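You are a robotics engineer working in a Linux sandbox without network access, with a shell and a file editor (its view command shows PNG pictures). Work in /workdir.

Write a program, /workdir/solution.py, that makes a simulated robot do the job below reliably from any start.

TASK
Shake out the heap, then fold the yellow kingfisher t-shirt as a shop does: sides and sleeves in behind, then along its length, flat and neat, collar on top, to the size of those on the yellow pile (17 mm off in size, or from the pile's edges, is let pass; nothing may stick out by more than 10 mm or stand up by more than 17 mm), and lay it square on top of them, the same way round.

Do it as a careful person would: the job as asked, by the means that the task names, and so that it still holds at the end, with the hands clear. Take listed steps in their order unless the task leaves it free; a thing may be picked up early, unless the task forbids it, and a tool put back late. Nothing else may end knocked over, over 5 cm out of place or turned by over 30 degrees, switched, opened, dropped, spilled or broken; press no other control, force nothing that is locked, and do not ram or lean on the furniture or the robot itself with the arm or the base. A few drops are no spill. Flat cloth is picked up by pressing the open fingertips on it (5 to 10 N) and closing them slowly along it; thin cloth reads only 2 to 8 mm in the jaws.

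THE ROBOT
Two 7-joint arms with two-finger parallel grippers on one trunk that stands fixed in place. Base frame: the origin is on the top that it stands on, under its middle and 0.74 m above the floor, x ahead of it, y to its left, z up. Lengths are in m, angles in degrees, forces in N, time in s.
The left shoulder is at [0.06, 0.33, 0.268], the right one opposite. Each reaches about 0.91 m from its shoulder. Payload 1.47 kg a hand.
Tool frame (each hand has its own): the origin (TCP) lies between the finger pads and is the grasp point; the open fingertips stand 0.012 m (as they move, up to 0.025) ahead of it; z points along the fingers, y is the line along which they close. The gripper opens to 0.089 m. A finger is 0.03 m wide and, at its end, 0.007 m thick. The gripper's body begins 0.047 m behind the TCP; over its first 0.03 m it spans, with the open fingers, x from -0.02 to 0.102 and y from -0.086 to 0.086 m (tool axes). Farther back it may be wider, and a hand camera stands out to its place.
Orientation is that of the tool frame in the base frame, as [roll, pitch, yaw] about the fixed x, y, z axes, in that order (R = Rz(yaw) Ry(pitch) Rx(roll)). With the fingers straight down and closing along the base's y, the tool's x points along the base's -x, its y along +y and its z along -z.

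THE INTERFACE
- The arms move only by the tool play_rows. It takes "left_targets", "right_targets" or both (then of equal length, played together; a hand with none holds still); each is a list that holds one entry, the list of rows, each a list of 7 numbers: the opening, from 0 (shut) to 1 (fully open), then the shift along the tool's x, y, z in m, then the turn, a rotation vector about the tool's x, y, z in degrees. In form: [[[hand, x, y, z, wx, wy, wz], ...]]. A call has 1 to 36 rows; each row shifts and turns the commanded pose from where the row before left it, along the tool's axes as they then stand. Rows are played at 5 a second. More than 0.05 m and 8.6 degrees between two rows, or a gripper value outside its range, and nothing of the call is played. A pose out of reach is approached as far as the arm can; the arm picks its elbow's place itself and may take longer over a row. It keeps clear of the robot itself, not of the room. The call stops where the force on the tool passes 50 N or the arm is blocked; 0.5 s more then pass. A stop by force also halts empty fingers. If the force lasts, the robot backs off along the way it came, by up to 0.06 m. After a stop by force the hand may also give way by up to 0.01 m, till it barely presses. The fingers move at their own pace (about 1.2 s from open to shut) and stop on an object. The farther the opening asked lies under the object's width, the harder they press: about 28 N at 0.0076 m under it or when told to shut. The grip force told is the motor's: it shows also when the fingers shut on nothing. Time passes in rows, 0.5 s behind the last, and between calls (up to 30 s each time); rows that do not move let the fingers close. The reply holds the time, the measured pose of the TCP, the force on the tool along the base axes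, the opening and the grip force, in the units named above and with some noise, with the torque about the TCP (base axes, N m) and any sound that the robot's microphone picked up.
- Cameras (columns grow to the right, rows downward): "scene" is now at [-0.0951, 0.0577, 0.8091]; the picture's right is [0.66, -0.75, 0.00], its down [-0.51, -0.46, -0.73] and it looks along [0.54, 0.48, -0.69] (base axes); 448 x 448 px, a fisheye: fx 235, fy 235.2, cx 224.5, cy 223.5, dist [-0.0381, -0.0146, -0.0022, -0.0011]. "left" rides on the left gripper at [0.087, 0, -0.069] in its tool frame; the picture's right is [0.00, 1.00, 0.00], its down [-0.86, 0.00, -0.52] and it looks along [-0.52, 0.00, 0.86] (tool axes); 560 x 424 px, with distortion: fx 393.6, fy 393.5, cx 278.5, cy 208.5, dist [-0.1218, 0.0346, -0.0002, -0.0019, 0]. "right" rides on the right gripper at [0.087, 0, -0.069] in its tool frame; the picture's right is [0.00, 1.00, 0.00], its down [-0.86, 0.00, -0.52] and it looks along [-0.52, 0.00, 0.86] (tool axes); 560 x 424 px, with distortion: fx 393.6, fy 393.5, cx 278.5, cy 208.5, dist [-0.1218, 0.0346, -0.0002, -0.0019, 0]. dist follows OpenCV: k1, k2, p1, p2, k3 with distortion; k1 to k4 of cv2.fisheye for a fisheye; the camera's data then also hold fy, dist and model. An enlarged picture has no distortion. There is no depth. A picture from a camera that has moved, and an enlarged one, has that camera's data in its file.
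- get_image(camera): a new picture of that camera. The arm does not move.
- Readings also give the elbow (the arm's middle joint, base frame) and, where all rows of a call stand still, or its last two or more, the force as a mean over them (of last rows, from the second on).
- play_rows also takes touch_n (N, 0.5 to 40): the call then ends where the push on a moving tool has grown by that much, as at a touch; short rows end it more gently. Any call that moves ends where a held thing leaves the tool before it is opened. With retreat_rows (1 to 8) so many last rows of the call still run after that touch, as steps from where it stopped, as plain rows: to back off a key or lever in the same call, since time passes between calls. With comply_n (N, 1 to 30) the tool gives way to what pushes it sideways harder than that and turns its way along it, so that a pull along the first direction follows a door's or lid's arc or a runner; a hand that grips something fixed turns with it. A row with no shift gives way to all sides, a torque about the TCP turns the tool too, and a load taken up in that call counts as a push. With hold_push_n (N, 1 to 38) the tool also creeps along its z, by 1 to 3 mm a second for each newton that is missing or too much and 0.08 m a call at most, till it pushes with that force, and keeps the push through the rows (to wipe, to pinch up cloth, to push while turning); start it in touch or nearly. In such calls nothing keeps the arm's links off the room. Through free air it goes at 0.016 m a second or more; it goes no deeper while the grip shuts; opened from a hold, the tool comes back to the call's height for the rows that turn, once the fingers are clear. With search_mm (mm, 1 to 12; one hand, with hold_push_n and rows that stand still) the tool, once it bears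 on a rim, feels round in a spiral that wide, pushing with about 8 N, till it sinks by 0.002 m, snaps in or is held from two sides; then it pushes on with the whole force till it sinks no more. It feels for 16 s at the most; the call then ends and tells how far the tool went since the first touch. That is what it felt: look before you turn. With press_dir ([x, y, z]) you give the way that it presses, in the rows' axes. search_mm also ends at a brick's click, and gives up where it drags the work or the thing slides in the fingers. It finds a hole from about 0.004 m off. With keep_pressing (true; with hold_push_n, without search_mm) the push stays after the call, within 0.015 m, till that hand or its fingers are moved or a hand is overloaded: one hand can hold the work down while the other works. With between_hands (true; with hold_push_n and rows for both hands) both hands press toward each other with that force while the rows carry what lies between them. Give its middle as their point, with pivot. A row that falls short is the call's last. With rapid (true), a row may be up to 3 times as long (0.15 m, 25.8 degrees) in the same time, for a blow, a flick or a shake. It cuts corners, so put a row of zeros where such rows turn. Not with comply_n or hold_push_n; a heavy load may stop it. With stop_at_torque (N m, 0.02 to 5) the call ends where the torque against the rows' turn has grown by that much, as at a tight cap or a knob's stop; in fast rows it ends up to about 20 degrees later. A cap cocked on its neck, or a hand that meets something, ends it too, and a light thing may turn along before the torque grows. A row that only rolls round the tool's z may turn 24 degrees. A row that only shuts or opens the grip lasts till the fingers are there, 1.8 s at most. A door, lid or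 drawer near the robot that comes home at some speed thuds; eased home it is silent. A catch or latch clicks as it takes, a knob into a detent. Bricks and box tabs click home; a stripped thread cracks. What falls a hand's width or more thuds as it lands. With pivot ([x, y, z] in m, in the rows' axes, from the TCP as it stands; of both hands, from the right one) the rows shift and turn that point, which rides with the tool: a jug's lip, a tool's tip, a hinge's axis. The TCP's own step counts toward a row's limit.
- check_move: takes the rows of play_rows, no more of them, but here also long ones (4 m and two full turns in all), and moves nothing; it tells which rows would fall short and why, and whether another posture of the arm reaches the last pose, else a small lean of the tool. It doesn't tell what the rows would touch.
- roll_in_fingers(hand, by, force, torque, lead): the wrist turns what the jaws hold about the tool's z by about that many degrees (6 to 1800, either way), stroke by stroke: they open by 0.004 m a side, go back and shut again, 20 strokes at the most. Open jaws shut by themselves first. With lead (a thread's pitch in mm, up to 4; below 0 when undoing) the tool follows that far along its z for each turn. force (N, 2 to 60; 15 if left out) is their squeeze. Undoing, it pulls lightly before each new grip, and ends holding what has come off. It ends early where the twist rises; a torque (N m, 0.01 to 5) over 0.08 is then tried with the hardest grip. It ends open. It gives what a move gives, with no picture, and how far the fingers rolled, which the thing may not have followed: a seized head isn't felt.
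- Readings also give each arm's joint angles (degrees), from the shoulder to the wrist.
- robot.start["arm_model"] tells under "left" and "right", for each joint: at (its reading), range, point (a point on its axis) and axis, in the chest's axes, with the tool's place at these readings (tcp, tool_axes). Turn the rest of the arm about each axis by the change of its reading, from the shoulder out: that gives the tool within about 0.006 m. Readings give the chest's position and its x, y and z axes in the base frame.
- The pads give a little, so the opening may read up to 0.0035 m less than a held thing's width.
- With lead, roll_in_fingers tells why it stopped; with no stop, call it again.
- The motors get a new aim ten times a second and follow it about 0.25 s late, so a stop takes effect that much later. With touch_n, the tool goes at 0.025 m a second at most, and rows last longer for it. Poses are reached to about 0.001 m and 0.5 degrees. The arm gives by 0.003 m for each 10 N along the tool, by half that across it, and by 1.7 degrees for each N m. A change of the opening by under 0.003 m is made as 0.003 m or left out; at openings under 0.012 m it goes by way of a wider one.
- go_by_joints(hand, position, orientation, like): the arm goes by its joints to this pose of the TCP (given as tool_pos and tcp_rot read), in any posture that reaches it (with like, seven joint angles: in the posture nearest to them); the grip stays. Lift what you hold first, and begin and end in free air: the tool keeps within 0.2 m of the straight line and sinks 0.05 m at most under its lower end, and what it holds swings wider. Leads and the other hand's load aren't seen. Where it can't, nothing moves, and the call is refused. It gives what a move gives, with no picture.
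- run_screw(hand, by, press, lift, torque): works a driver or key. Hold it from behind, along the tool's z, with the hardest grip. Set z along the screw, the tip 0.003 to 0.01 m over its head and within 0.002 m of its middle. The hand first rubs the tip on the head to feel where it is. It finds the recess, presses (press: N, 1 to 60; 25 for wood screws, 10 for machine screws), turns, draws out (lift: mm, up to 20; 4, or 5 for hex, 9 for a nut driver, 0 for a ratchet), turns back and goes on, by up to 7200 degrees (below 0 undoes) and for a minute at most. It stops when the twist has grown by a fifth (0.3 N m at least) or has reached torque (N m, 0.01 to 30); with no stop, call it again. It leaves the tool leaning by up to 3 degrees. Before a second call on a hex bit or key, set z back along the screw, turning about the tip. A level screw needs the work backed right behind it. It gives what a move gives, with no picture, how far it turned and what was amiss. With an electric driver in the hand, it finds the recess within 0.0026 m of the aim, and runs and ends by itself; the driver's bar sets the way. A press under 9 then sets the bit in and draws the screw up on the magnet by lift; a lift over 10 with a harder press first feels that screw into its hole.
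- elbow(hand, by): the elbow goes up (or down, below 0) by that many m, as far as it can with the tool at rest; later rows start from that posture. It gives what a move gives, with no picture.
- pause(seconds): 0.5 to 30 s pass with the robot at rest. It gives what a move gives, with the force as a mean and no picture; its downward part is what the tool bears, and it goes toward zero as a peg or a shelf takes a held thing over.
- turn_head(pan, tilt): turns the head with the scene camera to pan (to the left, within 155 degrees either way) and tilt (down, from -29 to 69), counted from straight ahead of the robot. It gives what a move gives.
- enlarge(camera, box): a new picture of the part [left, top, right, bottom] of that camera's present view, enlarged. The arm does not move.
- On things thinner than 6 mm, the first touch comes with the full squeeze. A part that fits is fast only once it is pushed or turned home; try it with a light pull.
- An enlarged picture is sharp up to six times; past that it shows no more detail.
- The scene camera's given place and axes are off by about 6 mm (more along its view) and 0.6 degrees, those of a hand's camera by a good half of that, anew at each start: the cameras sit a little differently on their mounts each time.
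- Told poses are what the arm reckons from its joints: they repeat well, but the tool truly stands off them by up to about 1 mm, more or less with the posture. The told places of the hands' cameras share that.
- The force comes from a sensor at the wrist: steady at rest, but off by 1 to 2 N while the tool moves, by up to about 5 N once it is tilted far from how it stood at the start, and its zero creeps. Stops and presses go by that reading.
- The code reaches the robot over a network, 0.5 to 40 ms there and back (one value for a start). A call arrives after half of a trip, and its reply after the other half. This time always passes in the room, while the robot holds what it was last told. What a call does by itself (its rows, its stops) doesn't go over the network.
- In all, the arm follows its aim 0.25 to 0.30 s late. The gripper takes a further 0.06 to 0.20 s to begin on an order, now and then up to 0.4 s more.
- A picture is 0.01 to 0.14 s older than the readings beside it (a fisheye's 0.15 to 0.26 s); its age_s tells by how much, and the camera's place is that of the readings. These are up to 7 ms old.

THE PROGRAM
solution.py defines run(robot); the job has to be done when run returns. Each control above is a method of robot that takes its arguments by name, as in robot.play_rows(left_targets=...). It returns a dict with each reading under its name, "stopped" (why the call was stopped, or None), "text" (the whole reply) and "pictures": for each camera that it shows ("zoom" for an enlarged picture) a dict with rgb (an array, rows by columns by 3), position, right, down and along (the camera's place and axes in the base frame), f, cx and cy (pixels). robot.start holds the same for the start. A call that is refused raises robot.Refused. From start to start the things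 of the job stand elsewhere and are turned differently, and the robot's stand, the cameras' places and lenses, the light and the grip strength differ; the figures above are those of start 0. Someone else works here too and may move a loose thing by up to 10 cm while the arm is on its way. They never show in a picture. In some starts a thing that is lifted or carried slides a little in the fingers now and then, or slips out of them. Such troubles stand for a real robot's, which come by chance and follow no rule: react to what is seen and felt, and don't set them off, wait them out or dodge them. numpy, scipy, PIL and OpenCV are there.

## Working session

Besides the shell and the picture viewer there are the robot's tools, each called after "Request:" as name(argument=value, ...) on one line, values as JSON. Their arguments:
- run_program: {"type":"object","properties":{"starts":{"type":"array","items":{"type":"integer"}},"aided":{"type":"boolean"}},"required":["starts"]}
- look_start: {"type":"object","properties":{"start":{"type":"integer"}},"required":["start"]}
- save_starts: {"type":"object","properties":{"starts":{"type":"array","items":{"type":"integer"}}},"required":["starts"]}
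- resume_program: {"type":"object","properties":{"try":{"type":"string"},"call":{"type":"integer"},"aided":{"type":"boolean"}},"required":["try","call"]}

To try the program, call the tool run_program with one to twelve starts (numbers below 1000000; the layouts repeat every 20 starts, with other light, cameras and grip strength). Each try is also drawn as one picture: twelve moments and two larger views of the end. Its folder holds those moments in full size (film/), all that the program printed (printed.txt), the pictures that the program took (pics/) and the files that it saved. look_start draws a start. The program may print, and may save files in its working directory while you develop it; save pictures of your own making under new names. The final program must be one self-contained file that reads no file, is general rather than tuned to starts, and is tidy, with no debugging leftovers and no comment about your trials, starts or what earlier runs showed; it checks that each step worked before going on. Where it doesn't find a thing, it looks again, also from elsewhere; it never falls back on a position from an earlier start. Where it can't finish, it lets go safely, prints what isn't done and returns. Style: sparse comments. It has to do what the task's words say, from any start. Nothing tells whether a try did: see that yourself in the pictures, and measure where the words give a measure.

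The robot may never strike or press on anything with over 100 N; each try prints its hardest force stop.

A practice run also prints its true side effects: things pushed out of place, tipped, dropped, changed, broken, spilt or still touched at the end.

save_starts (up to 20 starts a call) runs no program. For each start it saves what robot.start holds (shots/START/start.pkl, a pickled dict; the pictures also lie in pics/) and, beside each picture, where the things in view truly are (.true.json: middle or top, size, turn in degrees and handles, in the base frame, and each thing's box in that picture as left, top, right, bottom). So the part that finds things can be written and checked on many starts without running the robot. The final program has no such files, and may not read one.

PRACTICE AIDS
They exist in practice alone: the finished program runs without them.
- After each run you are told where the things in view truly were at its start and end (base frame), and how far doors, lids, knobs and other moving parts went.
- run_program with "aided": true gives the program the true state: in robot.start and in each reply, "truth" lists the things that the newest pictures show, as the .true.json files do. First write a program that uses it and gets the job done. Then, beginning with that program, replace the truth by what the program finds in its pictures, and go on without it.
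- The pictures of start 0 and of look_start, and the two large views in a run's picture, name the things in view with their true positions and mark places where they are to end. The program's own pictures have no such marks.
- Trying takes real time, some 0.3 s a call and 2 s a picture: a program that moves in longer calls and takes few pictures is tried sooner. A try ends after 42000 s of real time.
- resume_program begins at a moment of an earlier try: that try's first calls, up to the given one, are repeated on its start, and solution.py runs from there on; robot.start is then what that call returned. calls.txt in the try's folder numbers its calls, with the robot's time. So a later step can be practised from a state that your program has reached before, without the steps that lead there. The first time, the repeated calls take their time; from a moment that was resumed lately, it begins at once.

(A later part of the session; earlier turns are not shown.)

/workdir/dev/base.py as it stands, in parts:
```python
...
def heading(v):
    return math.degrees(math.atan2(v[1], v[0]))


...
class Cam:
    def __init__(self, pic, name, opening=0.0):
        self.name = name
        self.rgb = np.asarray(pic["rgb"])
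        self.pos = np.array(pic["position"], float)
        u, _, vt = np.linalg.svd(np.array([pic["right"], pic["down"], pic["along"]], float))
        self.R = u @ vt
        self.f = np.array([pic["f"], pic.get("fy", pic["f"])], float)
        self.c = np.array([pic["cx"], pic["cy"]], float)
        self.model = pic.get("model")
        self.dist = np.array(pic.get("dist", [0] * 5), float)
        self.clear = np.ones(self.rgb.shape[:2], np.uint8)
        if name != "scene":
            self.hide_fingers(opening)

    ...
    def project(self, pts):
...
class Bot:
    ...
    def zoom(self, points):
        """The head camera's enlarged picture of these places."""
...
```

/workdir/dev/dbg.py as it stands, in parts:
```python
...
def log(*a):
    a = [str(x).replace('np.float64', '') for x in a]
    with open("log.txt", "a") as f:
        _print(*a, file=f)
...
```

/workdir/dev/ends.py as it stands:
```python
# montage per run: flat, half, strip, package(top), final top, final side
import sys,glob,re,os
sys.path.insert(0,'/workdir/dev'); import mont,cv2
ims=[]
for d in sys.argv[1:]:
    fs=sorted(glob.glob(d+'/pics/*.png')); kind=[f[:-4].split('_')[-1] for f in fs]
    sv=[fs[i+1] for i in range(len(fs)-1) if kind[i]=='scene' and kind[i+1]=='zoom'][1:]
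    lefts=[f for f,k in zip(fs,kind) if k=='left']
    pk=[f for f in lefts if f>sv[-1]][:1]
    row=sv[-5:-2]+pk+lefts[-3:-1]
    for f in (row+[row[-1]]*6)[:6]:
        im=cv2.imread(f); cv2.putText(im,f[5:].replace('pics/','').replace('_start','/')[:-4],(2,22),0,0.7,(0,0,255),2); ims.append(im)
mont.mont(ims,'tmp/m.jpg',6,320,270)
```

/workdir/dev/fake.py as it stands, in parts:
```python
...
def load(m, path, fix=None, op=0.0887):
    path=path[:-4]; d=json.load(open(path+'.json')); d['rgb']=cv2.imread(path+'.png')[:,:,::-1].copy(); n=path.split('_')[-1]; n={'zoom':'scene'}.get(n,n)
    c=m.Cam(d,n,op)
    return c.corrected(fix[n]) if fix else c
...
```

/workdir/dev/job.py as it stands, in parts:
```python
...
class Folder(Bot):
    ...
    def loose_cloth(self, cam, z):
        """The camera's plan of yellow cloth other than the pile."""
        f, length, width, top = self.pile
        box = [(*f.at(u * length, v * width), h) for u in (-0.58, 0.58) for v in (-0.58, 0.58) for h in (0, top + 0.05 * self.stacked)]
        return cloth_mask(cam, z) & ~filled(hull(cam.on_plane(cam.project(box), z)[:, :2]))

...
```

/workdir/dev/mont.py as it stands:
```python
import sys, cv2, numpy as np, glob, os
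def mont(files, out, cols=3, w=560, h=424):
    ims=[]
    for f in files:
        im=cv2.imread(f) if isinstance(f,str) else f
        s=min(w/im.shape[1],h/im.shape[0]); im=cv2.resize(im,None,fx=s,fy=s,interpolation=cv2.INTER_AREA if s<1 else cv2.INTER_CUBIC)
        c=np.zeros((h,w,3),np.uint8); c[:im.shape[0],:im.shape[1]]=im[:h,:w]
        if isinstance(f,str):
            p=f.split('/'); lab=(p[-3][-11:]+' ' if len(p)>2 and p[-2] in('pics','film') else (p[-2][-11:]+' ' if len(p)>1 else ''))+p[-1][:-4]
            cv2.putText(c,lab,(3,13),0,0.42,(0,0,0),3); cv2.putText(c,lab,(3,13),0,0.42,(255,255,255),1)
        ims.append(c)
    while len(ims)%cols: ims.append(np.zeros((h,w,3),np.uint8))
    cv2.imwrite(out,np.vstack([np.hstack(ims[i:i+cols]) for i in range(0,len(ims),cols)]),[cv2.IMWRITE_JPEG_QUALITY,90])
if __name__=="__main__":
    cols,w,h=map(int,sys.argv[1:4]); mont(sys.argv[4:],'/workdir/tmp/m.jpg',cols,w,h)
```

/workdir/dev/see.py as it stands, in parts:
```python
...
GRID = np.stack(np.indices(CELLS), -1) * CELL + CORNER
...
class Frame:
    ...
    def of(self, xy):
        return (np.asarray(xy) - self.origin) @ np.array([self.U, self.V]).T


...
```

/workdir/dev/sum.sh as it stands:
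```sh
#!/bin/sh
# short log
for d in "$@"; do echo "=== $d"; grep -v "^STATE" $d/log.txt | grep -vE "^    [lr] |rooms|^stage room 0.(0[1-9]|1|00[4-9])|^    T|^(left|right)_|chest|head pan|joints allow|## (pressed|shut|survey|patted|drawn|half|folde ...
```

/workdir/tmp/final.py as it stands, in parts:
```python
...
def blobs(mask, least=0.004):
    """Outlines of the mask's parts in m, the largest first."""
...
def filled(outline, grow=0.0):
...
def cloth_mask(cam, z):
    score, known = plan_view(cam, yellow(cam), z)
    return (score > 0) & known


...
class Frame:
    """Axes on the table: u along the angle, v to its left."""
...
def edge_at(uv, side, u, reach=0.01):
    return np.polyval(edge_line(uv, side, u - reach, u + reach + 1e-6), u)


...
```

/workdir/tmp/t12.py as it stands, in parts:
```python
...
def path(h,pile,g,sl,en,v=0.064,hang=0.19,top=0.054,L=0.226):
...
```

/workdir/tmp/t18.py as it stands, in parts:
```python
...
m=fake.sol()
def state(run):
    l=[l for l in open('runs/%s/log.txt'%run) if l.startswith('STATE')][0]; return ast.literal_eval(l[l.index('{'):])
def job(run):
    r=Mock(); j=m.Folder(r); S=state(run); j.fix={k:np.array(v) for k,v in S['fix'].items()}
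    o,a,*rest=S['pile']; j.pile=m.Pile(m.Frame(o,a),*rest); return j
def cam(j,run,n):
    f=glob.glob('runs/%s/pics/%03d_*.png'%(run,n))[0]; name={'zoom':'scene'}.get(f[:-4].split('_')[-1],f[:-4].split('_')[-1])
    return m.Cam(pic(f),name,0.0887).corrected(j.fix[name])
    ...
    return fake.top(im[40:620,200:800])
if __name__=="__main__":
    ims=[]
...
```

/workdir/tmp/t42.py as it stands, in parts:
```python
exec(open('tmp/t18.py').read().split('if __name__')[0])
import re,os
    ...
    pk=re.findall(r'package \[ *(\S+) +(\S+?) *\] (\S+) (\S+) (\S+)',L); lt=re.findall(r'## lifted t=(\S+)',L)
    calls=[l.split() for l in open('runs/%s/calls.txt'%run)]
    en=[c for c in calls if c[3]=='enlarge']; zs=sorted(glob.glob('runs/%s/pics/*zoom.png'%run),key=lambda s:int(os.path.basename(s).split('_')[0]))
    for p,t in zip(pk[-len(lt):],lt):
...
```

Request:
run_program(starts=[401,406,409,411,413,414], aided=true)

```text
start 401: the program ran to its end; ended at 436 s after 227 calls; force stops 0; side effects: none; picture: runs/041_start401/film.png
truly, at the start (base frame, m): yellow kingfisher t-shirt middle [0.299, 0.087, 0.032], its own corners (two of the hem, then the upper outer ends) [[0.295, 0.166, 0.001], [0.304, 0.094, 0.001], [0.201, 0.038, 0.001], [0.376, 0.142, 0.001]], the middle of its top edge [0.277, 0.003, 0.005], 20% lying open; folded yellow t-shirt middle [0.341, 0.427, 0.043], turned 96.0 degrees; folded yellow t-shirt middle [0.33, 0.418, 0.022], turned 94.0 degrees; shirt ware board middle [0.337, 0.422, 0.006], turned 95.0 degrees
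truly, at the end (base frame, m): yellow kingfisher t-shirt middle [0.356, 0.427, 0.064], its own corners (two of the hem, then the upper outer ends) [[0.272, 0.409, 0.061], [0.25, 0.453, 0.064], [0.396, 0.437, 0.059], [0.342, 0.44, 0.064]], the middle of its top edge [0.234, 0.416, 0.056], 31% lying open; folded yellow t-shirt middle [0.341, 0.427, 0.043], turned 96.0 degrees; folded yellow t-shirt middle [0.33, 0.418, 0.022], turned 94.0 degrees; shirt ware board middle [0.337, 0.422, 0.006], turned 95.0 degrees

start 406: the program ran to its end; ended at 397 s after 208 calls; force stops 0; side effects: none; picture: runs/041_start406/film.png
truly, at the start (base frame, m): yellow kingfisher t-shirt middle [0.281, 0.093, 0.032], its own corners (two of the hem, then the upper outer ends) [[0.285, 0.014, 0.001], [0.276, 0.086, 0.001], [0.379, 0.142, 0.001], [0.204, 0.038, 0.001]], the middle of its top edge [0.303, 0.177, 0.005], 21% lying open; folded yellow t-shirt middle [0.358, 0.394, 0.043], turned 86.0 degrees; folded yellow t-shirt middle [0.348, 0.394, 0.022], turned 84.0 degrees; shirt ware board middle [0.352, 0.389, 0.006], turned 85.0 degrees
truly, at the end (base frame, m): yellow kingfisher t-shirt middle [0.379, 0.39, 0.064], its own corners (two of the hem, then the upper outer ends) [[0.294, 0.385, 0.066], [0.276, 0.435, 0.064], [0.405, 0.366, 0.059], [0.394, 0.435, 0.066]], the middle of its top edge [0.256, 0.39, 0.056], 29% lying open; folded yellow t-shirt middle [0.358, 0.394, 0.043], turned 86.0 degrees; folded yellow t-shirt middle [0.348, 0.394, 0.022], turned 84.0 degrees; shirt ware board middle [0.352, 0.389, 0.006], turned 85.0 degrees

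start 409: the program ran to its end; ended at 423 s after 224 calls; force stops 0; side effects: none; picture: runs/041_start409/film.png
truly, at the start (base frame, m): yellow kingfisher t-shirt middle [0.299, 0.087, 0.032], its own corners (two of the hem, then the upper outer ends) [[0.295, 0.166, 0.001], [0.304, 0.094, 0.001], [0.201, 0.038, 0.001], [0.376, 0.142, 0.001]], the middle of its top edge [0.277, 0.003, 0.005], 20% lying open; folded yellow t-shirt middle [0.334, 0.427, 0.043], turned 96.0 degrees; folded yellow t-shirt middle [0.322, 0.418, 0.022], turned 93.0 degrees; shirt ware board middle [0.329, 0.422, 0.006], turned 95.0 degrees
truly, at the end (base frame, m): yellow kingfisher t-shirt middle [0.35, 0.426, 0.065], its own corners (two of the hem, then the upper outer ends) [[0.261, 0.402, 0.064], [0.241, 0.442, 0.068], [0.38, 0.444, 0.059], [0.341, 0.469, 0.074]], the middle of its top edge [0.229, 0.412, 0.055], 28% lying open; folded yellow t-shirt middle [0.334, 0.427, 0.043], turned 96.0 degrees; folded yellow t-shirt middle [0.322, 0.418, 0.022], turned 93.0 degrees; shirt ware board middle [0.329, 0.422, 0.006], turned 95.0 degrees

start 411: the program ran to its end; ended at 323 s after 204 calls; force stops 0; side effects: none; picture: runs/041_start411/film.png
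truly, at the start (base frame, m): yellow kingfisher t-shirt middle [0.281, 0.093, 0.032], its own corners (two of the hem, then the upper outer ends) [[0.285, 0.014, 0.001], [0.276, 0.086, 0.001], [0.379, 0.142, 0.001], [0.204, 0.038, 0.001]], the middle of its top edge [0.303, 0.177, 0.005], 21% lying open; folded yellow t-shirt middle [0.334, 0.404, 0.043], turned 89.0 degrees; folded yellow t-shirt middle [0.324, 0.402, 0.022], turned 87.0 degrees; shirt ware board middle [0.329, 0.4, 0.006], turned 88.0 degrees
truly, at the end (base frame, m): yellow kingfisher t-shirt middle [0.334, -0.044, 0.004], its own corners (two of the hem, then the upper outer ends) [[0.098, -0.179, 0.013], [0.127, 0.133, 0.009], [0.463, 0.175, 0.001], [0.452, -0.223, 0.019]], the middle of its top edge [0.53, -0.07, 0.004], 95% lying open; folded yellow t-shirt middle [0.334, 0.404, 0.043], turned 89.0 degrees; folded yellow t-shirt middle [0.324, 0.402, 0.022], turned 87.0 degrees; shirt ware board middle [0.329, 0.4, 0.006], turned 88.0 degrees

start 413: the program ran to its end; ended at 517 s after 280 calls; force stops 1, the hardest at 50 N; side effects: none; picture: runs/041_start413/film.png
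truly, at the start (base frame, m): yellow kingfisher t-shirt middle [0.299, 0.087, 0.032], its own corners (two of the hem, then the upper outer ends) [[0.295, 0.166, 0.001], [0.304, 0.094, 0.001], [0.201, 0.038, 0.001], [0.376, 0.142, 0.001]], the middle of its top edge [0.277, 0.003, 0.005], 20% lying open; folded yellow t-shirt middle [0.338, 0.424, 0.043], turned 94.0 degrees; folded yellow t-shirt middle [0.326, 0.417, 0.022], turned 91.0 degrees; shirt ware board middle [0.333, 0.419, 0.006], turned 93.0 degrees
truly, at the end (base frame, m): yellow kingfisher t-shirt middle [0.359, 0.423, 0.064], its own corners (two of the hem, then the upper outer ends) [[0.273, 0.413, 0.064], [0.248, 0.44, 0.067], [0.382, 0.411, 0.062], [0.369, 0.469, 0.069]], the middle of its top edge [0.239, 0.413, 0.06], 28% lying open; folded yellow t-shirt middle [0.338, 0.424, 0.043], turned 94.0 degrees; folded yellow t-shirt middle [0.326, 0.417, 0.022], turned 91.0 degrees; shirt ware board middle [0.333, 0.419, 0.006], turned 93.0 degrees

start 414: the program ran to its end; ended at 395 s after 208 calls; force stops 0; side effects: none; picture: runs/041_start414/film.png
truly, at the start (base frame, m): yellow kingfisher t-shirt middle [0.281, 0.093, 0.032], its own corners (two of the hem, then the upper outer ends) [[0.285, 0.014, 0.001], [0.276, 0.086, 0.001], [0.379, 0.142, 0.001], [0.204, 0.038, 0.001]], the middle of its top edge [0.303, 0.177, 0.005], 21% lying open; folded yellow t-shirt middle [0.337, 0.412, 0.043], turned 81.0 degrees; folded yellow t-shirt middle [0.327, 0.415, 0.022], turned 78.0 degrees; shirt ware board middle [0.331, 0.408, 0.006], turned 79.0 degrees
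truly, at the end (base frame, m): yellow kingfisher t-shirt middle [0.353, 0.408, 0.064], its own corners (two of the hem, then the upper outer ends) [[0.259, 0.41, 0.06], [0.252, 0.455, 0.063], [0.345, 0.392, 0.059], [0.386, 0.427, 0.069]], the middle of its top edge [0.232, 0.417, 0.057], 29% lying open; folded yellow t-shirt middle [0.337, 0.412, 0.043], turned 81.0 degrees; folded yellow t-shirt middle [0.327, 0.415, 0.022], turned 78.0 degrees; shirt ware board middle [0.331, 0.408, 0.006], turned 79.0 degrees
```

```bash
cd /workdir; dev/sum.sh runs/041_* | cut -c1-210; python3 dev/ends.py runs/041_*
```

```text
=== runs/041_start401
pile [0.3414 0.426 ] 5.3 [0.2183 0.18   0.049 ]
## stretched 0.255 t=61.0 
cuff print share 0.01854522975479085
## cuffs laid t=68.7 
flat? [ 0.4069 -0.2112] 85.6 0.2278 0.3496 0.0478
hem misfit 0.18
shy 0.00010842514653110896
print share 0.0
## hem laid t=100.5 
SHORT 0.012 []
flat? [ 0.1831 -0.0075] -3.9 0.3283 0.3152 0.0198
hem misfit 0.13
shy 0.00010842514653110896
stage room -0.001 
print share 0.012583271650629163
## hem laid t=134.3 
flat? [ 0.0892 -0.0051] 1.3 0.3142 0.4409 0.0123
side -1 [ 0.0892 -0.005 ] 1.2 0.3142 0.4441 line [ 0.1212 -0.0949] [ 0.4611 -0.0876]
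CURLED
past base 5.027792143379841
   cuff [ 0.3291 -0.2016] hem [ 0.0253 -0.1445]
side 1 [0.0867 0.0285] -0.0 0.2514 0.4452 line [0.1168 0.0869] [0.4568 0.0843]
clearance 0.05239322687596278
past base 0.0
   cuff [0.3002 0.2066] hem [0.0205 0.0993]
strip [ 0.0878 -0.0025] 1.1 0.1974 0.4464 [(0.02, (0.0913), (-0.0925)), (0.1, (0.096), (-0.0958)), (0.2, (0.1021), (-0.1007)), (0.3, (0.0999), (-0.1006)), (0.35, (0.0976), (-0.1012)), (0.4, (0.0818), (-0.1008))
lines {'left': (0.0347), 'right': (0.0435)}
pile [0.3407 0.4262] 5.8 [0.2199 0.1801 0.048 ]
package [0.3478 0.0104] -0.0 0.2038 0.2256
hem behind tips 0.009962509045028378 line 0.04496250904502838
REPORT pile [0.341, 0.427, 0.043] 96.0 corners [[103.0, -100.0], [103.0, 97.0], [-97.0, 91.0], [-86.0, -91.0]] neck [-109.    1.] own [[-71.0, -11.0], [-91.0, 37.0], [57.0, 5.0], [-1.0, 9.0]] top 0.09 centre [1
REPORT pile [0.341, 0.427, 0.043] 96.0 corners [[106.0, -102.0], [109.0, 97.0], [-97.0, 92.0], [-85.0, -94.0]] neck [-108.    0.] own [[-71.0, -11.0], [-88.0, 35.0], [56.0, 4.0], [2.0, 13.0]] top 0.08 centre [1
over [0.0027 0.02   0.0089 0.0216] 0.02781956627398338
FAULTS ["the shirt is not square with the pile's edges"]
=== runs/041_start406
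pile [0.3574 0.3939] -2.7 [0.2206 0.1791 0.046 ]
## stretched 0.255 t=62.8 
cuff print share 0.0
## cuffs laid t=70.5 
flat? [ 0.1853 -0.0154] -3.6 0.3678 0.2519 0.0736
hem misfit 0.06
shy 0.04349404625587774
print share 0.013784600458812947
## hem laid t=100.5 
flat? [ 0.1062 -0.0171] -5.3 0.3185 0.4417 0.0063
side -1 [ 0.106  -0.0174] -5.2 0.3186 0.4431 line [ 0.1277 -0.1098] [ 0.4664 -0.1405]
past base 16.39913879716032
   cuff [ 0.344  -0.2396] hem [ 0.0238 -0.1417]
side 1 [0.1079 0.0192] -6.2 0.2477 0.4423 line [0.1442 0.0753] [0.4825 0.0415]
clearance 0.048334752572731114
past base 0.0
   cuff [0.3297 0.2164] hem [0.018  0.1003]
strip [ 0.1054 -0.0111] -5.5 0.1883 0.4418 [(0.02, (0.0922), (-0.0888)), (0.1, (0.0943), (-0.093)), (0.2, (0.0975), (-0.0977)), (0.3, (0.0937), (-0.0933)), (0.35, (0.0923), (-0.0932)), (0.4, (0.0839), (-0.0904)
lines {'left': (0.0341), 'right': (0.0342)}
pile [0.3585 0.393 ] -3.2 [0.2196 0.1793 0.047 ]
package [ 0.3431 -0.0249] -8.5 0.1948 0.2233
hem behind tips 0.010793811416509924 line 0.04579381141650993
REPORT pile [0.358, 0.394, 0.043] 86.0 corners [[111.0, -94.0], [101.0, 100.0], [-95.0, 81.0], [-82.0, -89.0]] neck [-105.   -7.] own [[-61.0, -11.0], [-86.0, 34.0], [51.0, -27.0], [33.0, 43.0]] top 0.095 centr
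REPORT pile [0.358, 0.394, 0.043] 86.0 corners [[117.0, -94.0], [104.0, 101.0], [-95.0, 81.0], [-81.0, -93.0]] neck [-101.  -11.] own [[-63.0, -13.0], [-85.0, 35.0], [49.0, -25.0], [33.0, 43.0]] top 0.082 centr
over [0.0103 0.0127 0.0029 0.0115] 0.03082314238718444
FAULTS []
=== runs/041_start409
pile [0.3349 0.4259] 6.1 [0.2208 0.1811 0.048 ]
## stretched 0.255 t=61.0 
cuff print share 0.01892567583354751
## cuffs laid t=68.6 
flat? [ 0.3902 -0.201 ] 79.9 0.2615 0.4118 0.0585
hem misfit 0.15
shy 0.0
print share 0.0
## hem laid t=99.0 
SHORT 0.012 []
flat? [ 0.1978 -0.0229] 0.3 0.336 0.3144 0.0256
hem misfit 0.05
shy 0.0
stage room 0.001 
print share 0.008927927835157706
## hem laid t=134.0 
flat? [ 0.0987 -0.003 ] -2.8 0.3151 0.4424 0.0086
side -1 [ 0.0985 -0.0033] -2.7 0.3153 0.4427 line [ 0.1241 -0.0957] [ 0.4637 -0.1119]
past base 1.9888688133997157
   cuff [ 0.3256 -0.2455] hem [ 0.0262 -0.1415]
side 1 [0.0997 0.0253] -2.4 0.2571 0.443 line [0.1322 0.0833] [0.4716 0.0647]
CURLED
past base 0.0
   cuff [0.328  0.1677] hem [0.0221 0.105 ]
strip [ 0.0971 -0.0121] -1.6 0.19 0.4447 [(0.02, (0.0918), (-0.0864)), (0.1, (0.094), (-0.0938)), (0.2, (0.0952), (-0.0958)), (0.3, (0.0965), (-0.0959)), (0.35, (0.0951), (-0.0962)), (0.4, (0.0875), (-0.0944))]
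lines {'left': (0.0372), 'right': (0.0401)}
pile [0.3344 0.4257] 6.2 [0.2217 0.1809 0.048 ]
package [ 0.3429 -0.0341] -1.3 0.1897 0.2252
hem behind tips 0.013030626885469604 line 0.04803062688546961
REPORT pile [0.334, 0.427, 0.043] 96.0 corners [[109.0, -94.0], [108.0, 90.0], [-88.0, 88.0], [-89.0, -83.0]] neck [-106.   -3.] own [[-77.0, -16.0], [-91.0, 26.0], [50.0, 13.0], [12.0, 40.0]] top 0.095 centre 
REPORT pile [0.334, 0.427, 0.043] 96.0 corners [[114.0, -95.0], [110.0, 90.0], [-88.0, 88.0], [-89.0, -87.0]] neck [-106.   -4.] own [[-75.0, -17.0], [-91.0, 25.0], [48.0, 12.0], [11.0, 41.0]] top 0.085 centre 
over [0.0057 0.0097 0.0029 0.0103] 0.02971891354282602
FAULTS []
=== runs/041_start411
pile [0.3365 0.4039] 178.7 [0.2199 0.1801 0.045 ]
## stretched 0.254 t=63.3 
cuff print share 0.0
## cuffs laid t=70.9 
flat? [ 0.1825 -0.04  ] 6.1 0.359 0.2327 0.0689
hem misfit 0.08
shy 0.06
print share 0.01458745806875186
## hem laid t=100.7 
flat? [ 0.1066 -0.0219] -6.0 0.3155 0.4393 0.0045
hem misfit 0.11
shy 0.06
stage room -0.020 
## stretched 0.173 t=131.0 
cuff print share 0.0
## cuffs laid t=138.4 
flat? [ 0.2254 -0.0463] 3.4 0.3564 0.2609 0.032
hem misfit 0.03
shy 0.06
print share 0.014607974887413958
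## hem laid t=165.1 
flat? [ 0.1035 -0.024 ] -5.4 0.3176 0.4339 0.0106
hem misfit 0.14
shy 0.06
stage room -0.022 
## stretched 0.175 t=194.2 
cuff print share 0.0
## cuffs laid t=201.4 
flat? [ 0.2238 -0.0472] -0.7 0.3645 0.267 0.0309
hem misfit 0.04
shy 0.06
print share 0.014546424431427663
## hem laid t=231.8 
flat? [ 0.1093 -0.0216] -7.3 0.3201 0.4338 0.0054
hem misfit 0.09
shy 0.06
stage room -0.021 
## stretched 0.175 t=262.3 
cuff print share 0.0
## cuffs laid t=269.6 
flat? [ 0.218  -0.0604] 7.6 0.3486 0.2565 0.037
hem misfit 0.03
shy 0.06
print share 0.012422933699900494
## hem laid t=298.5 
UPSET in spread the shirt could not be spread out
## upset t=302.4 
flat? [ 0.1051 -0.0187] -6.3 0.3179 0.4373 0.0065
hem misfit 0.13
shy 0.06
stage room -0.019 
SHORT 0.028 ['right hand out of reach, approached as far as the arm can: row 2 (row 2: joint 2, 4 at its end (1 is at the shoulder); short by 0.013 m and 0.0 degrees)']
STOPPED clock: 319.3
right hand out of reach, approached as far as the arm can: row 2 (row 2: joint 2, 4 at its end (1 is at the shoulder); short by 0.013 m and 0.0 degrees)
UPSET in spread a move ended early (it fell short)
## upset t=319.3 
GAVE UP a move ended early (it fell short)
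=== runs/041_start413
pile [0.3386 0.422 ] 2.7 [0.2184 0.1804 0.048 ]
## stretched 0.241 t=61.2 
cuff print share 0.012268819411187886
## cuffs laid t=68.9 
flat? [ 0.3022 -0.0334] 9.2 0.3706 0.2409 0.0663
hem misfit 0.17
shy 0.0077713104919967455
print share 0.0
## hem laid t=98.9 
SHORT 0.013 []
flat? [ 0.1842 -0.022 ] -2.3 0.3576 0.3252 0.0423
hem misfit 0.1
shy 0.0077713104919967455
stage room -0.002 
STOPPED clock: 118.4
stops so far: 1, the hardest at 50 N
stopped in row 6 (left hand): the force on the tool passed its limit at 50 N (the readings are from after the stop); the commanded pose is now the measured one
print share 0.012898866742421916
## hem laid t=132.3 
flat? [ 0.1116 -0.0089] -2.3 0.3197 0.4137 0.0079
hem misfit 0.15
shy 0.0077713104919967455
stage room -0.014 
SHORT 0.036 ['left hand out of reach, approached as far as the arm can: row 1 (row 1: joint 4, 7 at its end (1 is at the shoulder); short by 0.007 m and 1.0 degrees)']
STOPPED clock: 153.3
left hand out of reach, approached as far as the arm can: row 1 (row 1: joint 4, 7 at its end (1 is at the shoulder); short by 0.007 m and 1.0 degrees)
stops so far: 1, the hardest at 50 N
UPSET in spread a move ended early (it fell short)
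## upset t=153.3 
flat? [ 0.1113 -0.0094] -2.2 0.3195 0.4138 0.0085
hem misfit 0.17
shy 0.0077713104919967455
stage room -0.021 
## stretched 0.200 t=185.6 
cuff print share 0.0
## cuffs laid t=193.1 
flat? [ 0.2464 -0.1832] 60.4 0.2784 0.3638 0.0759
hem misfit 0.09
shy 0.0077713104919967455
print share 0.012745308805012132
## hem laid t=223.6 
flat? [ 0.1028 -0.0069] -2.5 0.3139 0.4401 0.0112
side -1 [ 0.1023 -0.0072] -2.6 0.314 0.4428 line [ 0.1283 -0.0991] [ 0.4679 -0.1143]
past base 7.279146331070908
   cuff [ 0.3383 -0.2529] hem [ 0.0311 -0.1462]
side 1 [0.104  0.0245] -2.8 0.2518 0.443 line [0.1368 0.08  ] [0.4764 0.0642]
clearance 0.06872647208377128
past base 0.0
   cuff [0.3321 0.2083] hem [0.0205 0.1039]
strip [ 0.1037 -0.0129] -2.0 0.1826 0.4417 [(0.02, (0.0918), (-0.0875)), (0.1, (0.0907), (-0.0903)), (0.2, (0.0901), (-0.093)), (0.3, (0.092), (-0.091)), (0.35, (0.091), (-0.0917)), (0.4, (0.0859), (-0.0896))]
lines {'left': (0.0437), 'right': (0.034)}
pile [0.3382 0.4221] 2.7 [0.2189 0.1799 0.049 ]
package [ 0.3455 -0.0173] -3.2 0.1862 0.2191
hem behind tips 0.0037658933875124867 line 0.04200000000000001
REPORT pile [0.338, 0.424, 0.043] 94.0 corners [[101.0, -100.0], [103.0, 92.0], [-87.0, 88.0], [-92.0, -77.0]] neck [-103.   -2.] own [[-67.0, -6.0], [-88.0, 21.0], [42.0, -16.0], [34.0, 43.0]] top 0.09 centre 
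REPORT pile [0.338, 0.424, 0.043] 94.0 corners [[104.0, -102.0], [109.0, 91.0], [-88.0, 88.0], [-91.0, -80.0]] neck [-100.   -4.] own [[-66.0, -6.0], [-89.0, 22.0], [43.0, -16.0], [34.0, 43.0]] top 0.081 centre
over [ 0.0069  0.0109 -0.0028  0.0131] 0.029361914257228314
FAULTS []
=== runs/041_start414
pile [0.3378 0.4101] -9.3 [0.2192 0.1795 0.047 ]
## stretched 0.255 t=64.2 
cuff print share 0.0
## cuffs laid t=72.0 
flat? [ 0.1801 -0.0358] 3.9 0.371 0.253 0.0626
hem misfit 0.07
shy 0.04148977159775837
print share 0.01405942450089043
## hem laid t=103.3 
flat? [ 0.1065 -0.0158] -4.7 0.3189 0.4401 0.0051
side -1 [ 0.1063 -0.0158] -4.7 0.319 0.4442 line [ 0.1288 -0.1082] [ 0.4676 -0.1363]
past base 15.100308508092743
   cuff [ 0.3452 -0.2225] hem [ 0.0216 -0.142 ]
side 1 [0.108  0.0183] -4.5 0.2489 0.4445 line [0.1424 0.0726] [0.4815 0.0477]
clearance 0.04560504468399306
past base 0.0
   cuff [0.3385 0.2092] hem [0.0209 0.1041]
strip [ 0.1051 -0.0155] -4.0 0.1843 0.4449 [(0.02, (0.0882), (-0.0914)), (0.1, (0.0929), (-0.0929)), (0.2, (0.0916), (-0.0931)), (0.3, (0.092), (-0.092)), (0.35, (0.0925), (-0.0911)), (0.4, (0.0881), (-0.0951))
lines {'left': (0.0422), 'right': (0.0372)}
pile [0.3364 0.4106] -9.2 [0.2194 0.1793 0.048 ]
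package [ 0.3441 -0.0219] -5.5 0.1918 0.225
hem behind tips 0.016418652549588436 line 0.05141865254958844
REPORT pile [0.337, 0.412, 0.043] 81.0 corners [[104.0, 96.0], [-92.0, 85.0], [-80.0, -89.0], [114.0, -90.0]] neck [-108.  -11.] own [[-75.0, -16.0], [-92.0, 30.0], [13.0, -17.0], [44.0, 24.0]] top 0.088 centre
REPORT pile [0.337, 0.412, 0.043] 81.0 corners [[105.0, 95.0], [-93.0, 86.0], [-80.0, -90.0], [116.0, -90.0]] neck [-104.  -11.] own [[-77.0, -14.0], [-91.0, 29.0], [11.0, -19.0], [46.0, 22.0]] top 0.08 centre 
over [0.0099 0.0119 0.0048 0.0107] 0.03140342751273738
FAULTS []
```

View /workdir/tmp/m.jpg

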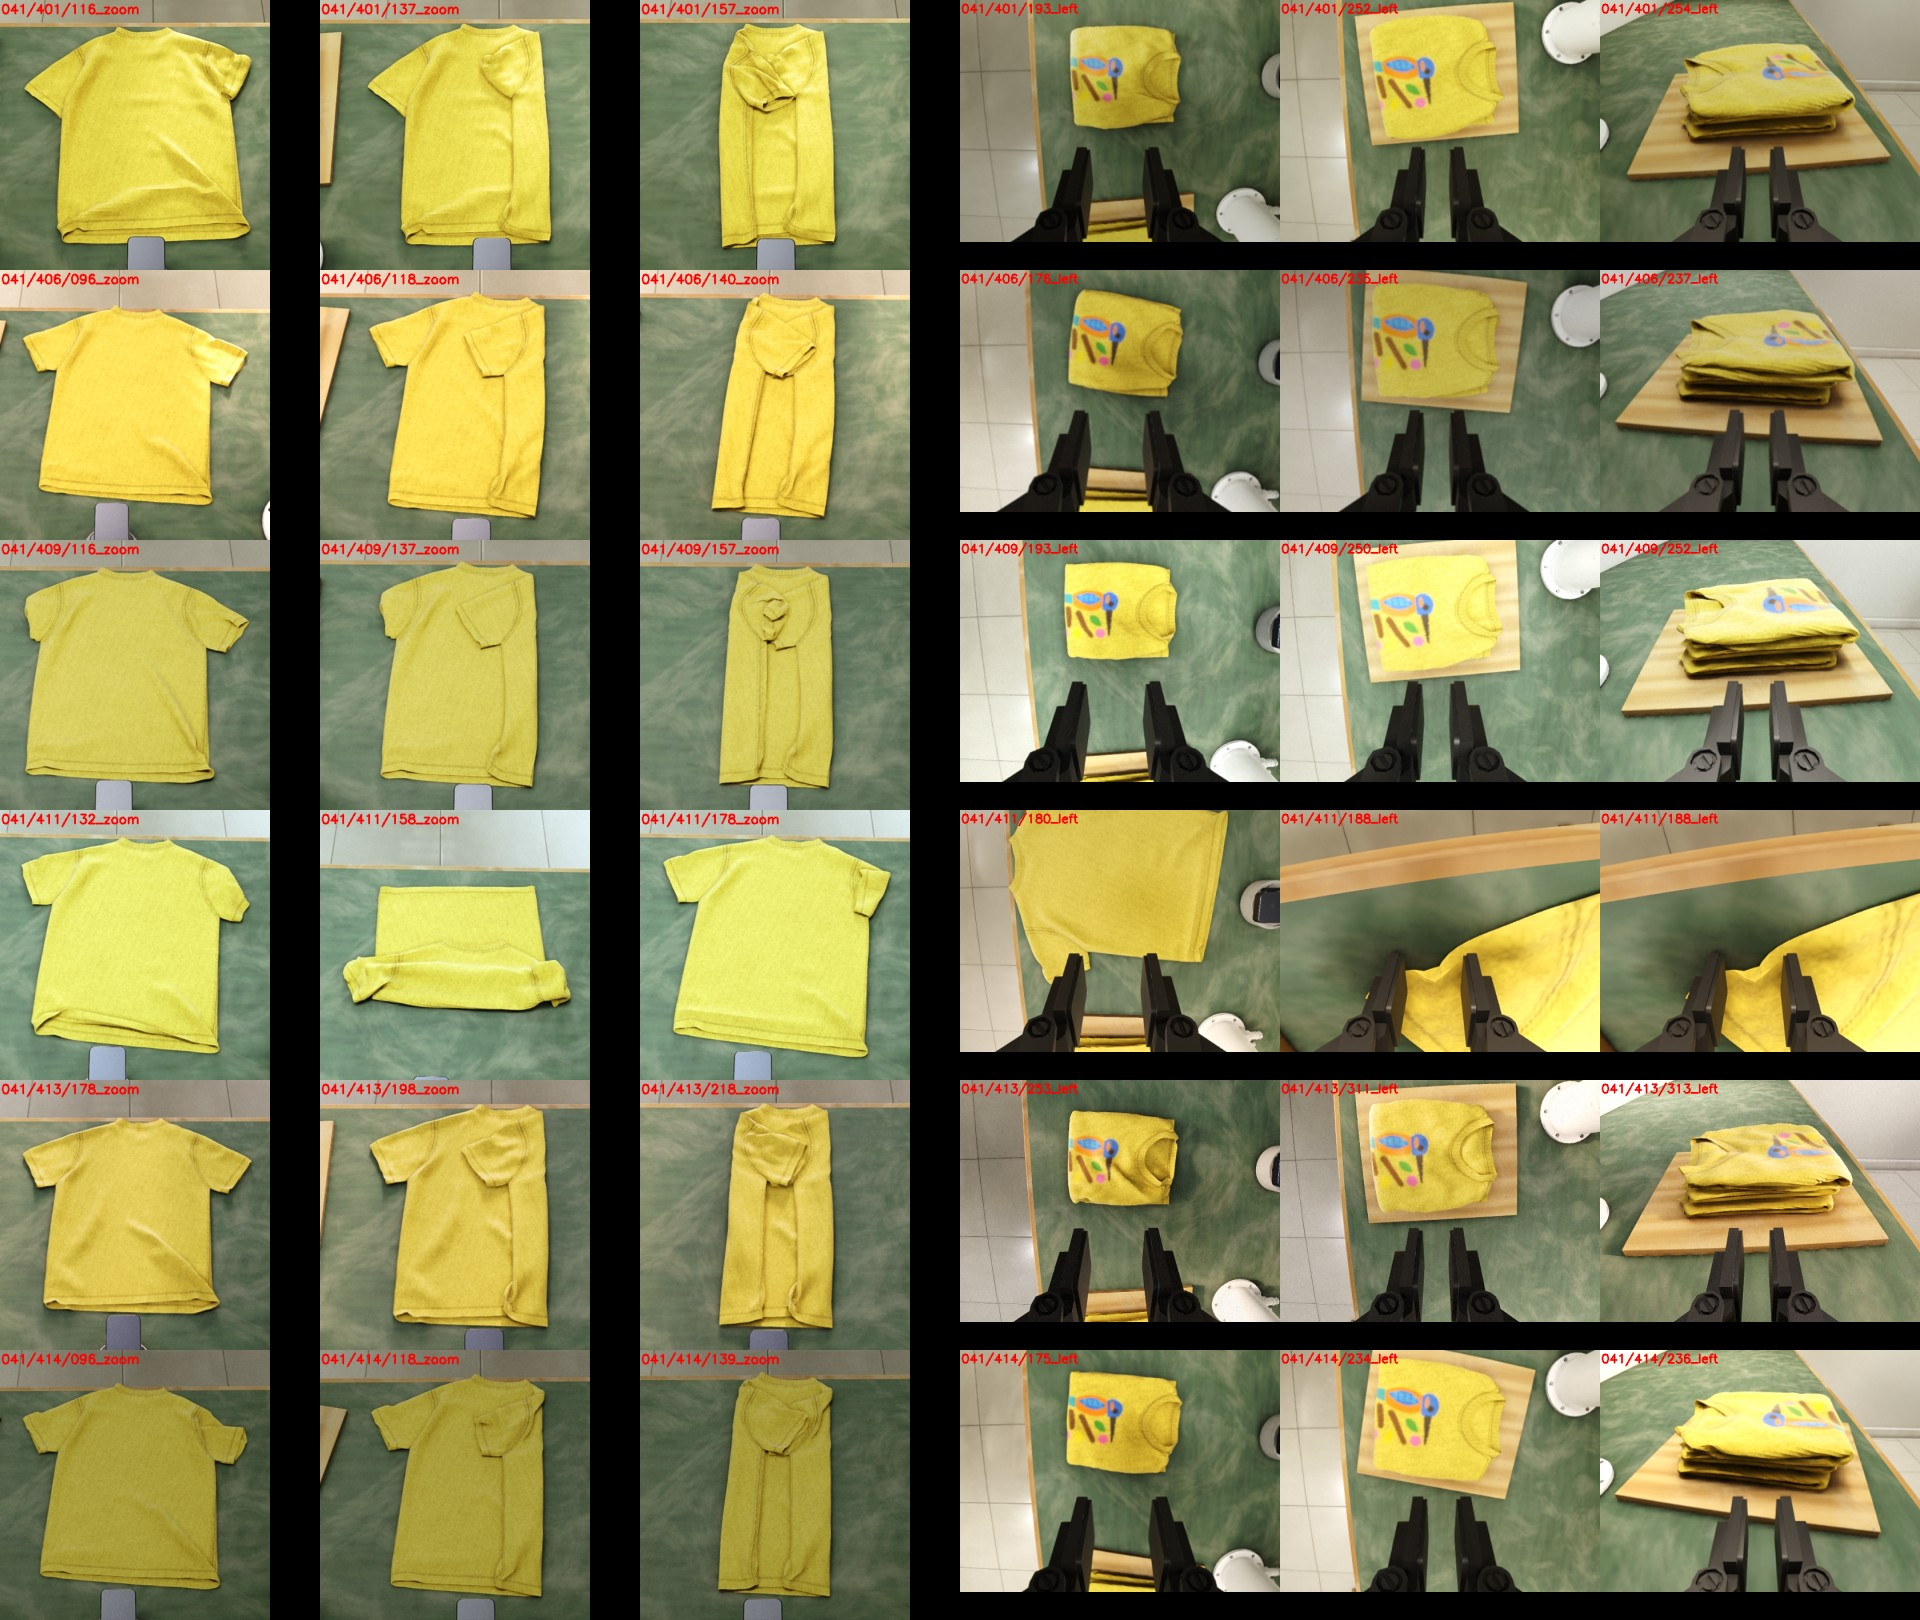

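```bash
cd /workdir && cat dev/ends.py; cat > tmp/t43.py <<'E'
exec(open('tmp/t18.py').read().split('if __name__')[0])
import re,os,json
ims=[]
runs=sys.argv[1:]
for run in runs:
    run=run.replace('runs/','')
    L=open('runs/%s/log.txt'%run).read()
    rep=re.findall(r'REPORT pile (\[.*?\]) (\S+) corners (\[\[.*?\]\])',L)
    if not rep: continue
    j=job(run); c0=eval(rep[-1][0]); f=m.Frame(c0[:2],float(rep[-1][1])-90)
    fs=sorted(glob.glob('runs/%s/pics/*_left.png'%run),key=lambda s:int(os.path.basename(s).split('_')[0]))
    tops=[s for s in fs if json.load(open(s[:-3]+'json'))['along'][2]<-0.97 and abs(json.load(open(s[:-3]+'json'))['position'][1]-c0[1])<0.03]
    row=[]
    for s,z in ((tops[1],0.047),(tops[-1],0.068)):
        c=cam(j,run,int(os.path.basename(s).split('_')[0]))
        o=[o for o in m.blobs(m.cloth_mask(c,z),0.01) if np.linalg.norm(o.mean(0)-f.origin)<0.1][0]
        uv=f.of(o); ins=f.of(m.GRID[m.filled(o)])
        w=[round(1000*(m.edge_at(uv,1,u)-m.edge_at(uv,-1,u))) for u in (-0.075,-0.04,0,0.04,0.09)]
        row.append('u %4.0f %4.0f v %4.0f %4.0f W %3.0f L %3.0f %s'%(*(1000*np.r_[uv[:,0].min(),uv[:,0].max(),uv[:,1].min(),uv[:,1].max(),np.ptp(uv[:,1]),np.ptp(uv[:,0])]),w))
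        u,v=np.meshgrid(np.arange(0.15,-0.15,-0.001),np.arange(0.14,-0.14,-0.001),indexing='ij')
        pts=np.dstack([f.origin+u[...,None]*f.U+v[...,None]*f.V,np.full(u.shape,z)])
        im=np.ascontiguousarray(cv2.remap(c.rgb,c.project(pts).astype(np.float32),None,cv2.INTER_LINEAR)[:,:,::-1])
        cv2.rectangle(im,(140-95,150-115),(140+94,150+114),(0,0,255),1); cv2.putText(im,run,(2,12),0,0.4,(0,0,0),1)
        if z>0.05 or run==runs[0].replace('runs/',''): ims.append(im)
    st=re.findall(r'strip \[.*?\] \S+ (\S+)',L)[-1]; pk=re.findall(r'package \[.*?\] \S+ (\S+) (\S+)',L)[-1]
    print(run,'strip',st,'pkg',pk,'| pile',row[0][:40],'|',row[1],rep[-1][2].replace('.0',''))
mont.mont(ims,'tmp/m.jpg',7,280,300)
E
python3 tmp/t43.py runs/038_* runs/039_* runs/040_start303 runs/041_*
```

```text
# montage per run: flat, half, strip, package(top), final top, final side
import sys,glob,re,os
sys.path.insert(0,'/workdir/dev'); import mont,cv2
ims=[]
for d in sys.argv[1:]:
    fs=sorted(glob.glob(d+'/pics/*.png')); kind=[f[:-4].split('_')[-1] for f in fs]
    sv=[fs[i+1] for i in range(len(fs)-1) if kind[i]=='scene' and kind[i+1]=='zoom'][1:]
    lefts=[f for f,k in zip(fs,kind) if k=='left']
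    pk=[f for f in lefts if f>sv[-1]][:1]
    row=sv[-5:-2]+pk+lefts[-3:-1]
    for f in (row+[row[-1]]*6)[:6]:
        im=cv2.imread(f); cv2.putText(im,f[5:].replace('pics/','').replace('_start','/')[:-4],(2,22),0,0.7,(0,0,255),2); ims.append(im)
mont.mont(ims,'tmp/m.jpg',6,320,270)
038_start112 strip 0.1806 pkg ('0.1849', '0.2215') | pile u -109  111 v  -91   90 W 181 L 221 [179 | u -107  111 v  -99   92 W 192 L 218 [175, 185, 189, 190, 186] [[106, 88], [-102, 83], [-89, -86], [105, -96]]
038_start200 strip 0.1897 pkg ('0.1942', '0.2212') | pile u -110  111 v  -89   92 W 182 L 221 [180 | u -116  114 v  -98  105 W 204 L 230 [183, 193, 201, 200, 190] [[103, 99], [-99, 93], [-85, -85], [110, -85]]
038_start210 strip 0.1763 pkg ('0.1816', '0.2161') | pile u -109  111 v  -93   88 W 181 L 221 [178 | u -113  113 v  -99   91 W 190 L 226 [171, 183, 189, 189, 174] [[104, 91], [-92, 82], [-85, -86], [110, -81]]
039_start112 strip 0.1853 pkg ('0.1889', '0.225') | pile u -109  111 v  -92   90 W 182 L 220 [180 | u -107  120 v  -97   95 W 193 L 227 [176, 183, 185, 190, 188] [[117, -93], [111, 96], [-100, 88], [-86, -83]]
039_start205 strip 0.1765 pkg ('0.1783', '0.2185') | pile u -110  111 v  -92   91 W 183 L 221 [180 | u -105  117 v  -97   90 W 187 L 222 [175, 177, 185, 183, 171] [[116, -83], [116, 83], [-96, 89], [-94, -75]]
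039_start210 strip 0.1881 pkg ('0.1959', '0.2174') | pile u -109  111 v  -93   88 W 181 L 220 [179 | u -109  116 v -101   97 W 198 L 225 [180, 186, 196, 195, 193] [[106, 96], [-98, 89], [-84, -95], [110, -91]]
040_start303 strip 0.1842 pkg ('0.1878', '0.228') | pile u -110  112 v  -92   91 W 182 L 222 [180 | u -114  117 v -101   97 W 198 L 231 [172, 182, 193, 197, 194] [[115, -89], [111, 87], [-85, 84], [-81, -88]]
041_start401 strip 0.1974 pkg ('0.2038', '0.2256') | pile u -111  111 v  -92   91 W 182 L 222 [181 | u -119  112 v -113  109 W 222 L 231 [191, 203, 216, 219, 208] [[106, -102], [109, 97], [-97, 92], [-85, -94]]
041_start406 strip 0.1883 pkg ('0.1948', '0.2233') | pile u -109  111 v  -92   90 W 182 L 220 [179 | u -112  121 v -101  102 W 203 L 233 [179, 191, 196, 200, 200] [[117, -94], [104, 101], [-95, 81], [-81, -93]]
041_start409 strip 0.19 pkg ('0.1897', '0.2252') | pile u -111  112 v  -93   90 W 183 L 223 [181 | u -114  117 v -102   99 W 201 L 231 [180, 186, 197, 200, 195] [[114, -95], [110, 90], [-88, 88], [-89, -87]]
041_start413 strip 0.1826 pkg ('0.1862', '0.2191') | pile u -110  111 v  -93   90 W 183 L 221 [180 | u -106  117 v -106   98 W 204 L 223 [174, 186, 197, 202, 194] [[104, -102], [109, 91], [-88, 88], [-91, -80]]
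041_start414 strip 0.1843 pkg ('0.1918', '0.225') | pile u -111  110 v  -92   90 W 182 L 221 [180 | u -115  119 v -102  100 W 202 L 234 [181, 192, 199, 200, 194] [[105, 95], [-93, 86], [-80, -90], [116, -90]]
```

View /workdir/tmp/m.jpg

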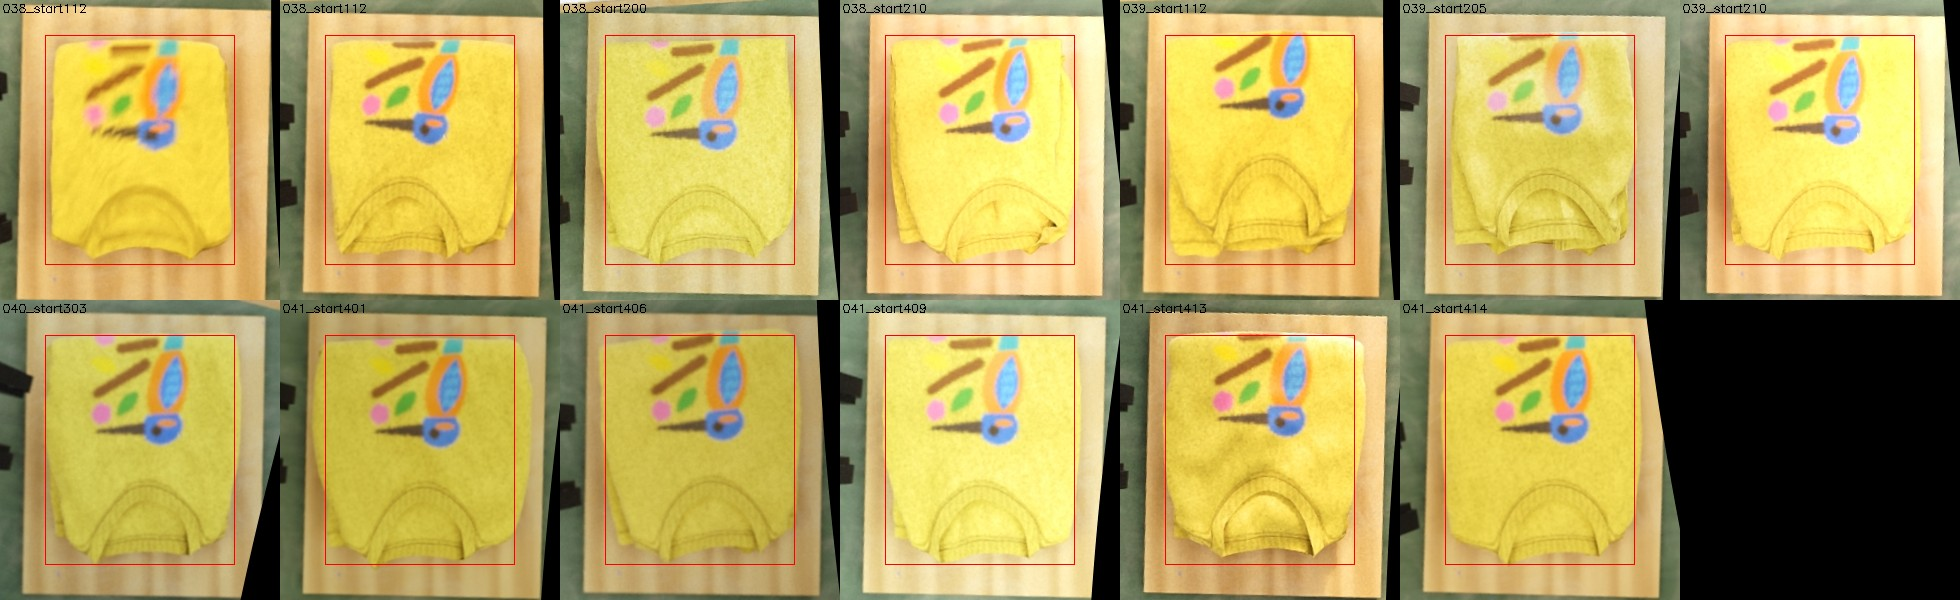

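```bash
cd /workdir && cat > tmp/t44.py <<'E'
exec(open('tmp/t18.py').read().split('if __name__')[0])
import re,os,json
ims=[]
for run in sys.argv[1:]:
    run=run.replace('runs/','')
    L=open('runs/%s/log.txt'%run).read()
    if 'strip [' not in L: continue
    j=job(run)
    calls=[l.split() for l in open('runs/%s/calls.txt'%run)]
    en=[c for c in calls if c[3]=='enlarge']; zs=sorted(glob.glob('runs/%s/pics/*zoom.png'%run),key=lambda s:int(os.path.basename(s).split('_')[0]))
    def pic_before(tag):
        i=L.rindex(tag); t=float(re.findall(r'## survey t=(\S+)',L[:i])[-1])
        k=[i for i,c in enumerate(en) if abs(float(c[1])-t)<0.3][-1]
        return cam(j,run,int(os.path.basename(zs[k]).split('_')[0]))
    def line(s):
        x=re.findall(r'side %d .*line \[(.*?)\] \[(.*?)\]'%s,L)[-1]; a,b=(np.array(list(map(float,q.split()))) for q in x)
        return m.Frame(a-0.03*(b-a)/0.34,m.heading(b-a))
    cs=[pic_before(t) for t in ('side -1','side 1','strip [')]
    os_=[m.blobs(j.loose_cloth(c,0.005))[0] for c in cs]
    us=(0.03,0.1,0.2,0.28,0.35,0.39)
    e=lambda o,f,s:[round(1000*s*m.edge_at(f.of(o),s,u)) for u in us]
    R,Lf=line(-1),line(1)
    cur=['C' if 'CURLED' in L[L.rindex(a):L.rindex(b)] else '-' for a,b in (('side -1','side 1'),('side 1','strip ['))]
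    print(run,''.join(cur),'R out',e(os_[1],R,-1),'later',e(os_[2],R,-1),'L out',e(os_[2],Lf,1),'left edge moved',np.subtract(e(os_[1],R,1),e(os_[0],R,1))[:3])
    if run[:3]=='041':
        for c in cs: ims.append(np.ascontiguousarray(c.rgb[:,:,::-1]))
mont.mont(ims[:6],'tmp/m.jpg',3,600,600)
E
python3 tmp/t44.py runs/038_* runs/039_* runs/040_* runs/041_*
```

```text
Traceback (most recent call last):
  File "/workdir/tmp/t44.py", line 18, in <module>
    cs=[pic_before(t) for t in ('side -1','side 1','strip [')]
        ~~~~~~~~~~^^^
  File "/workdir/tmp/t44.py", line 13, in pic_before
    k=[i for i,c in enumerate(en) if abs(float(c[1])-t)<0.3][-1]
      ~~~~~~~~~~~~~~~~~~~~~~~~~~~~~~~~~~~~~~~~~~~~~~~~~~~~~~^^^^
IndexError: list index out of range
```

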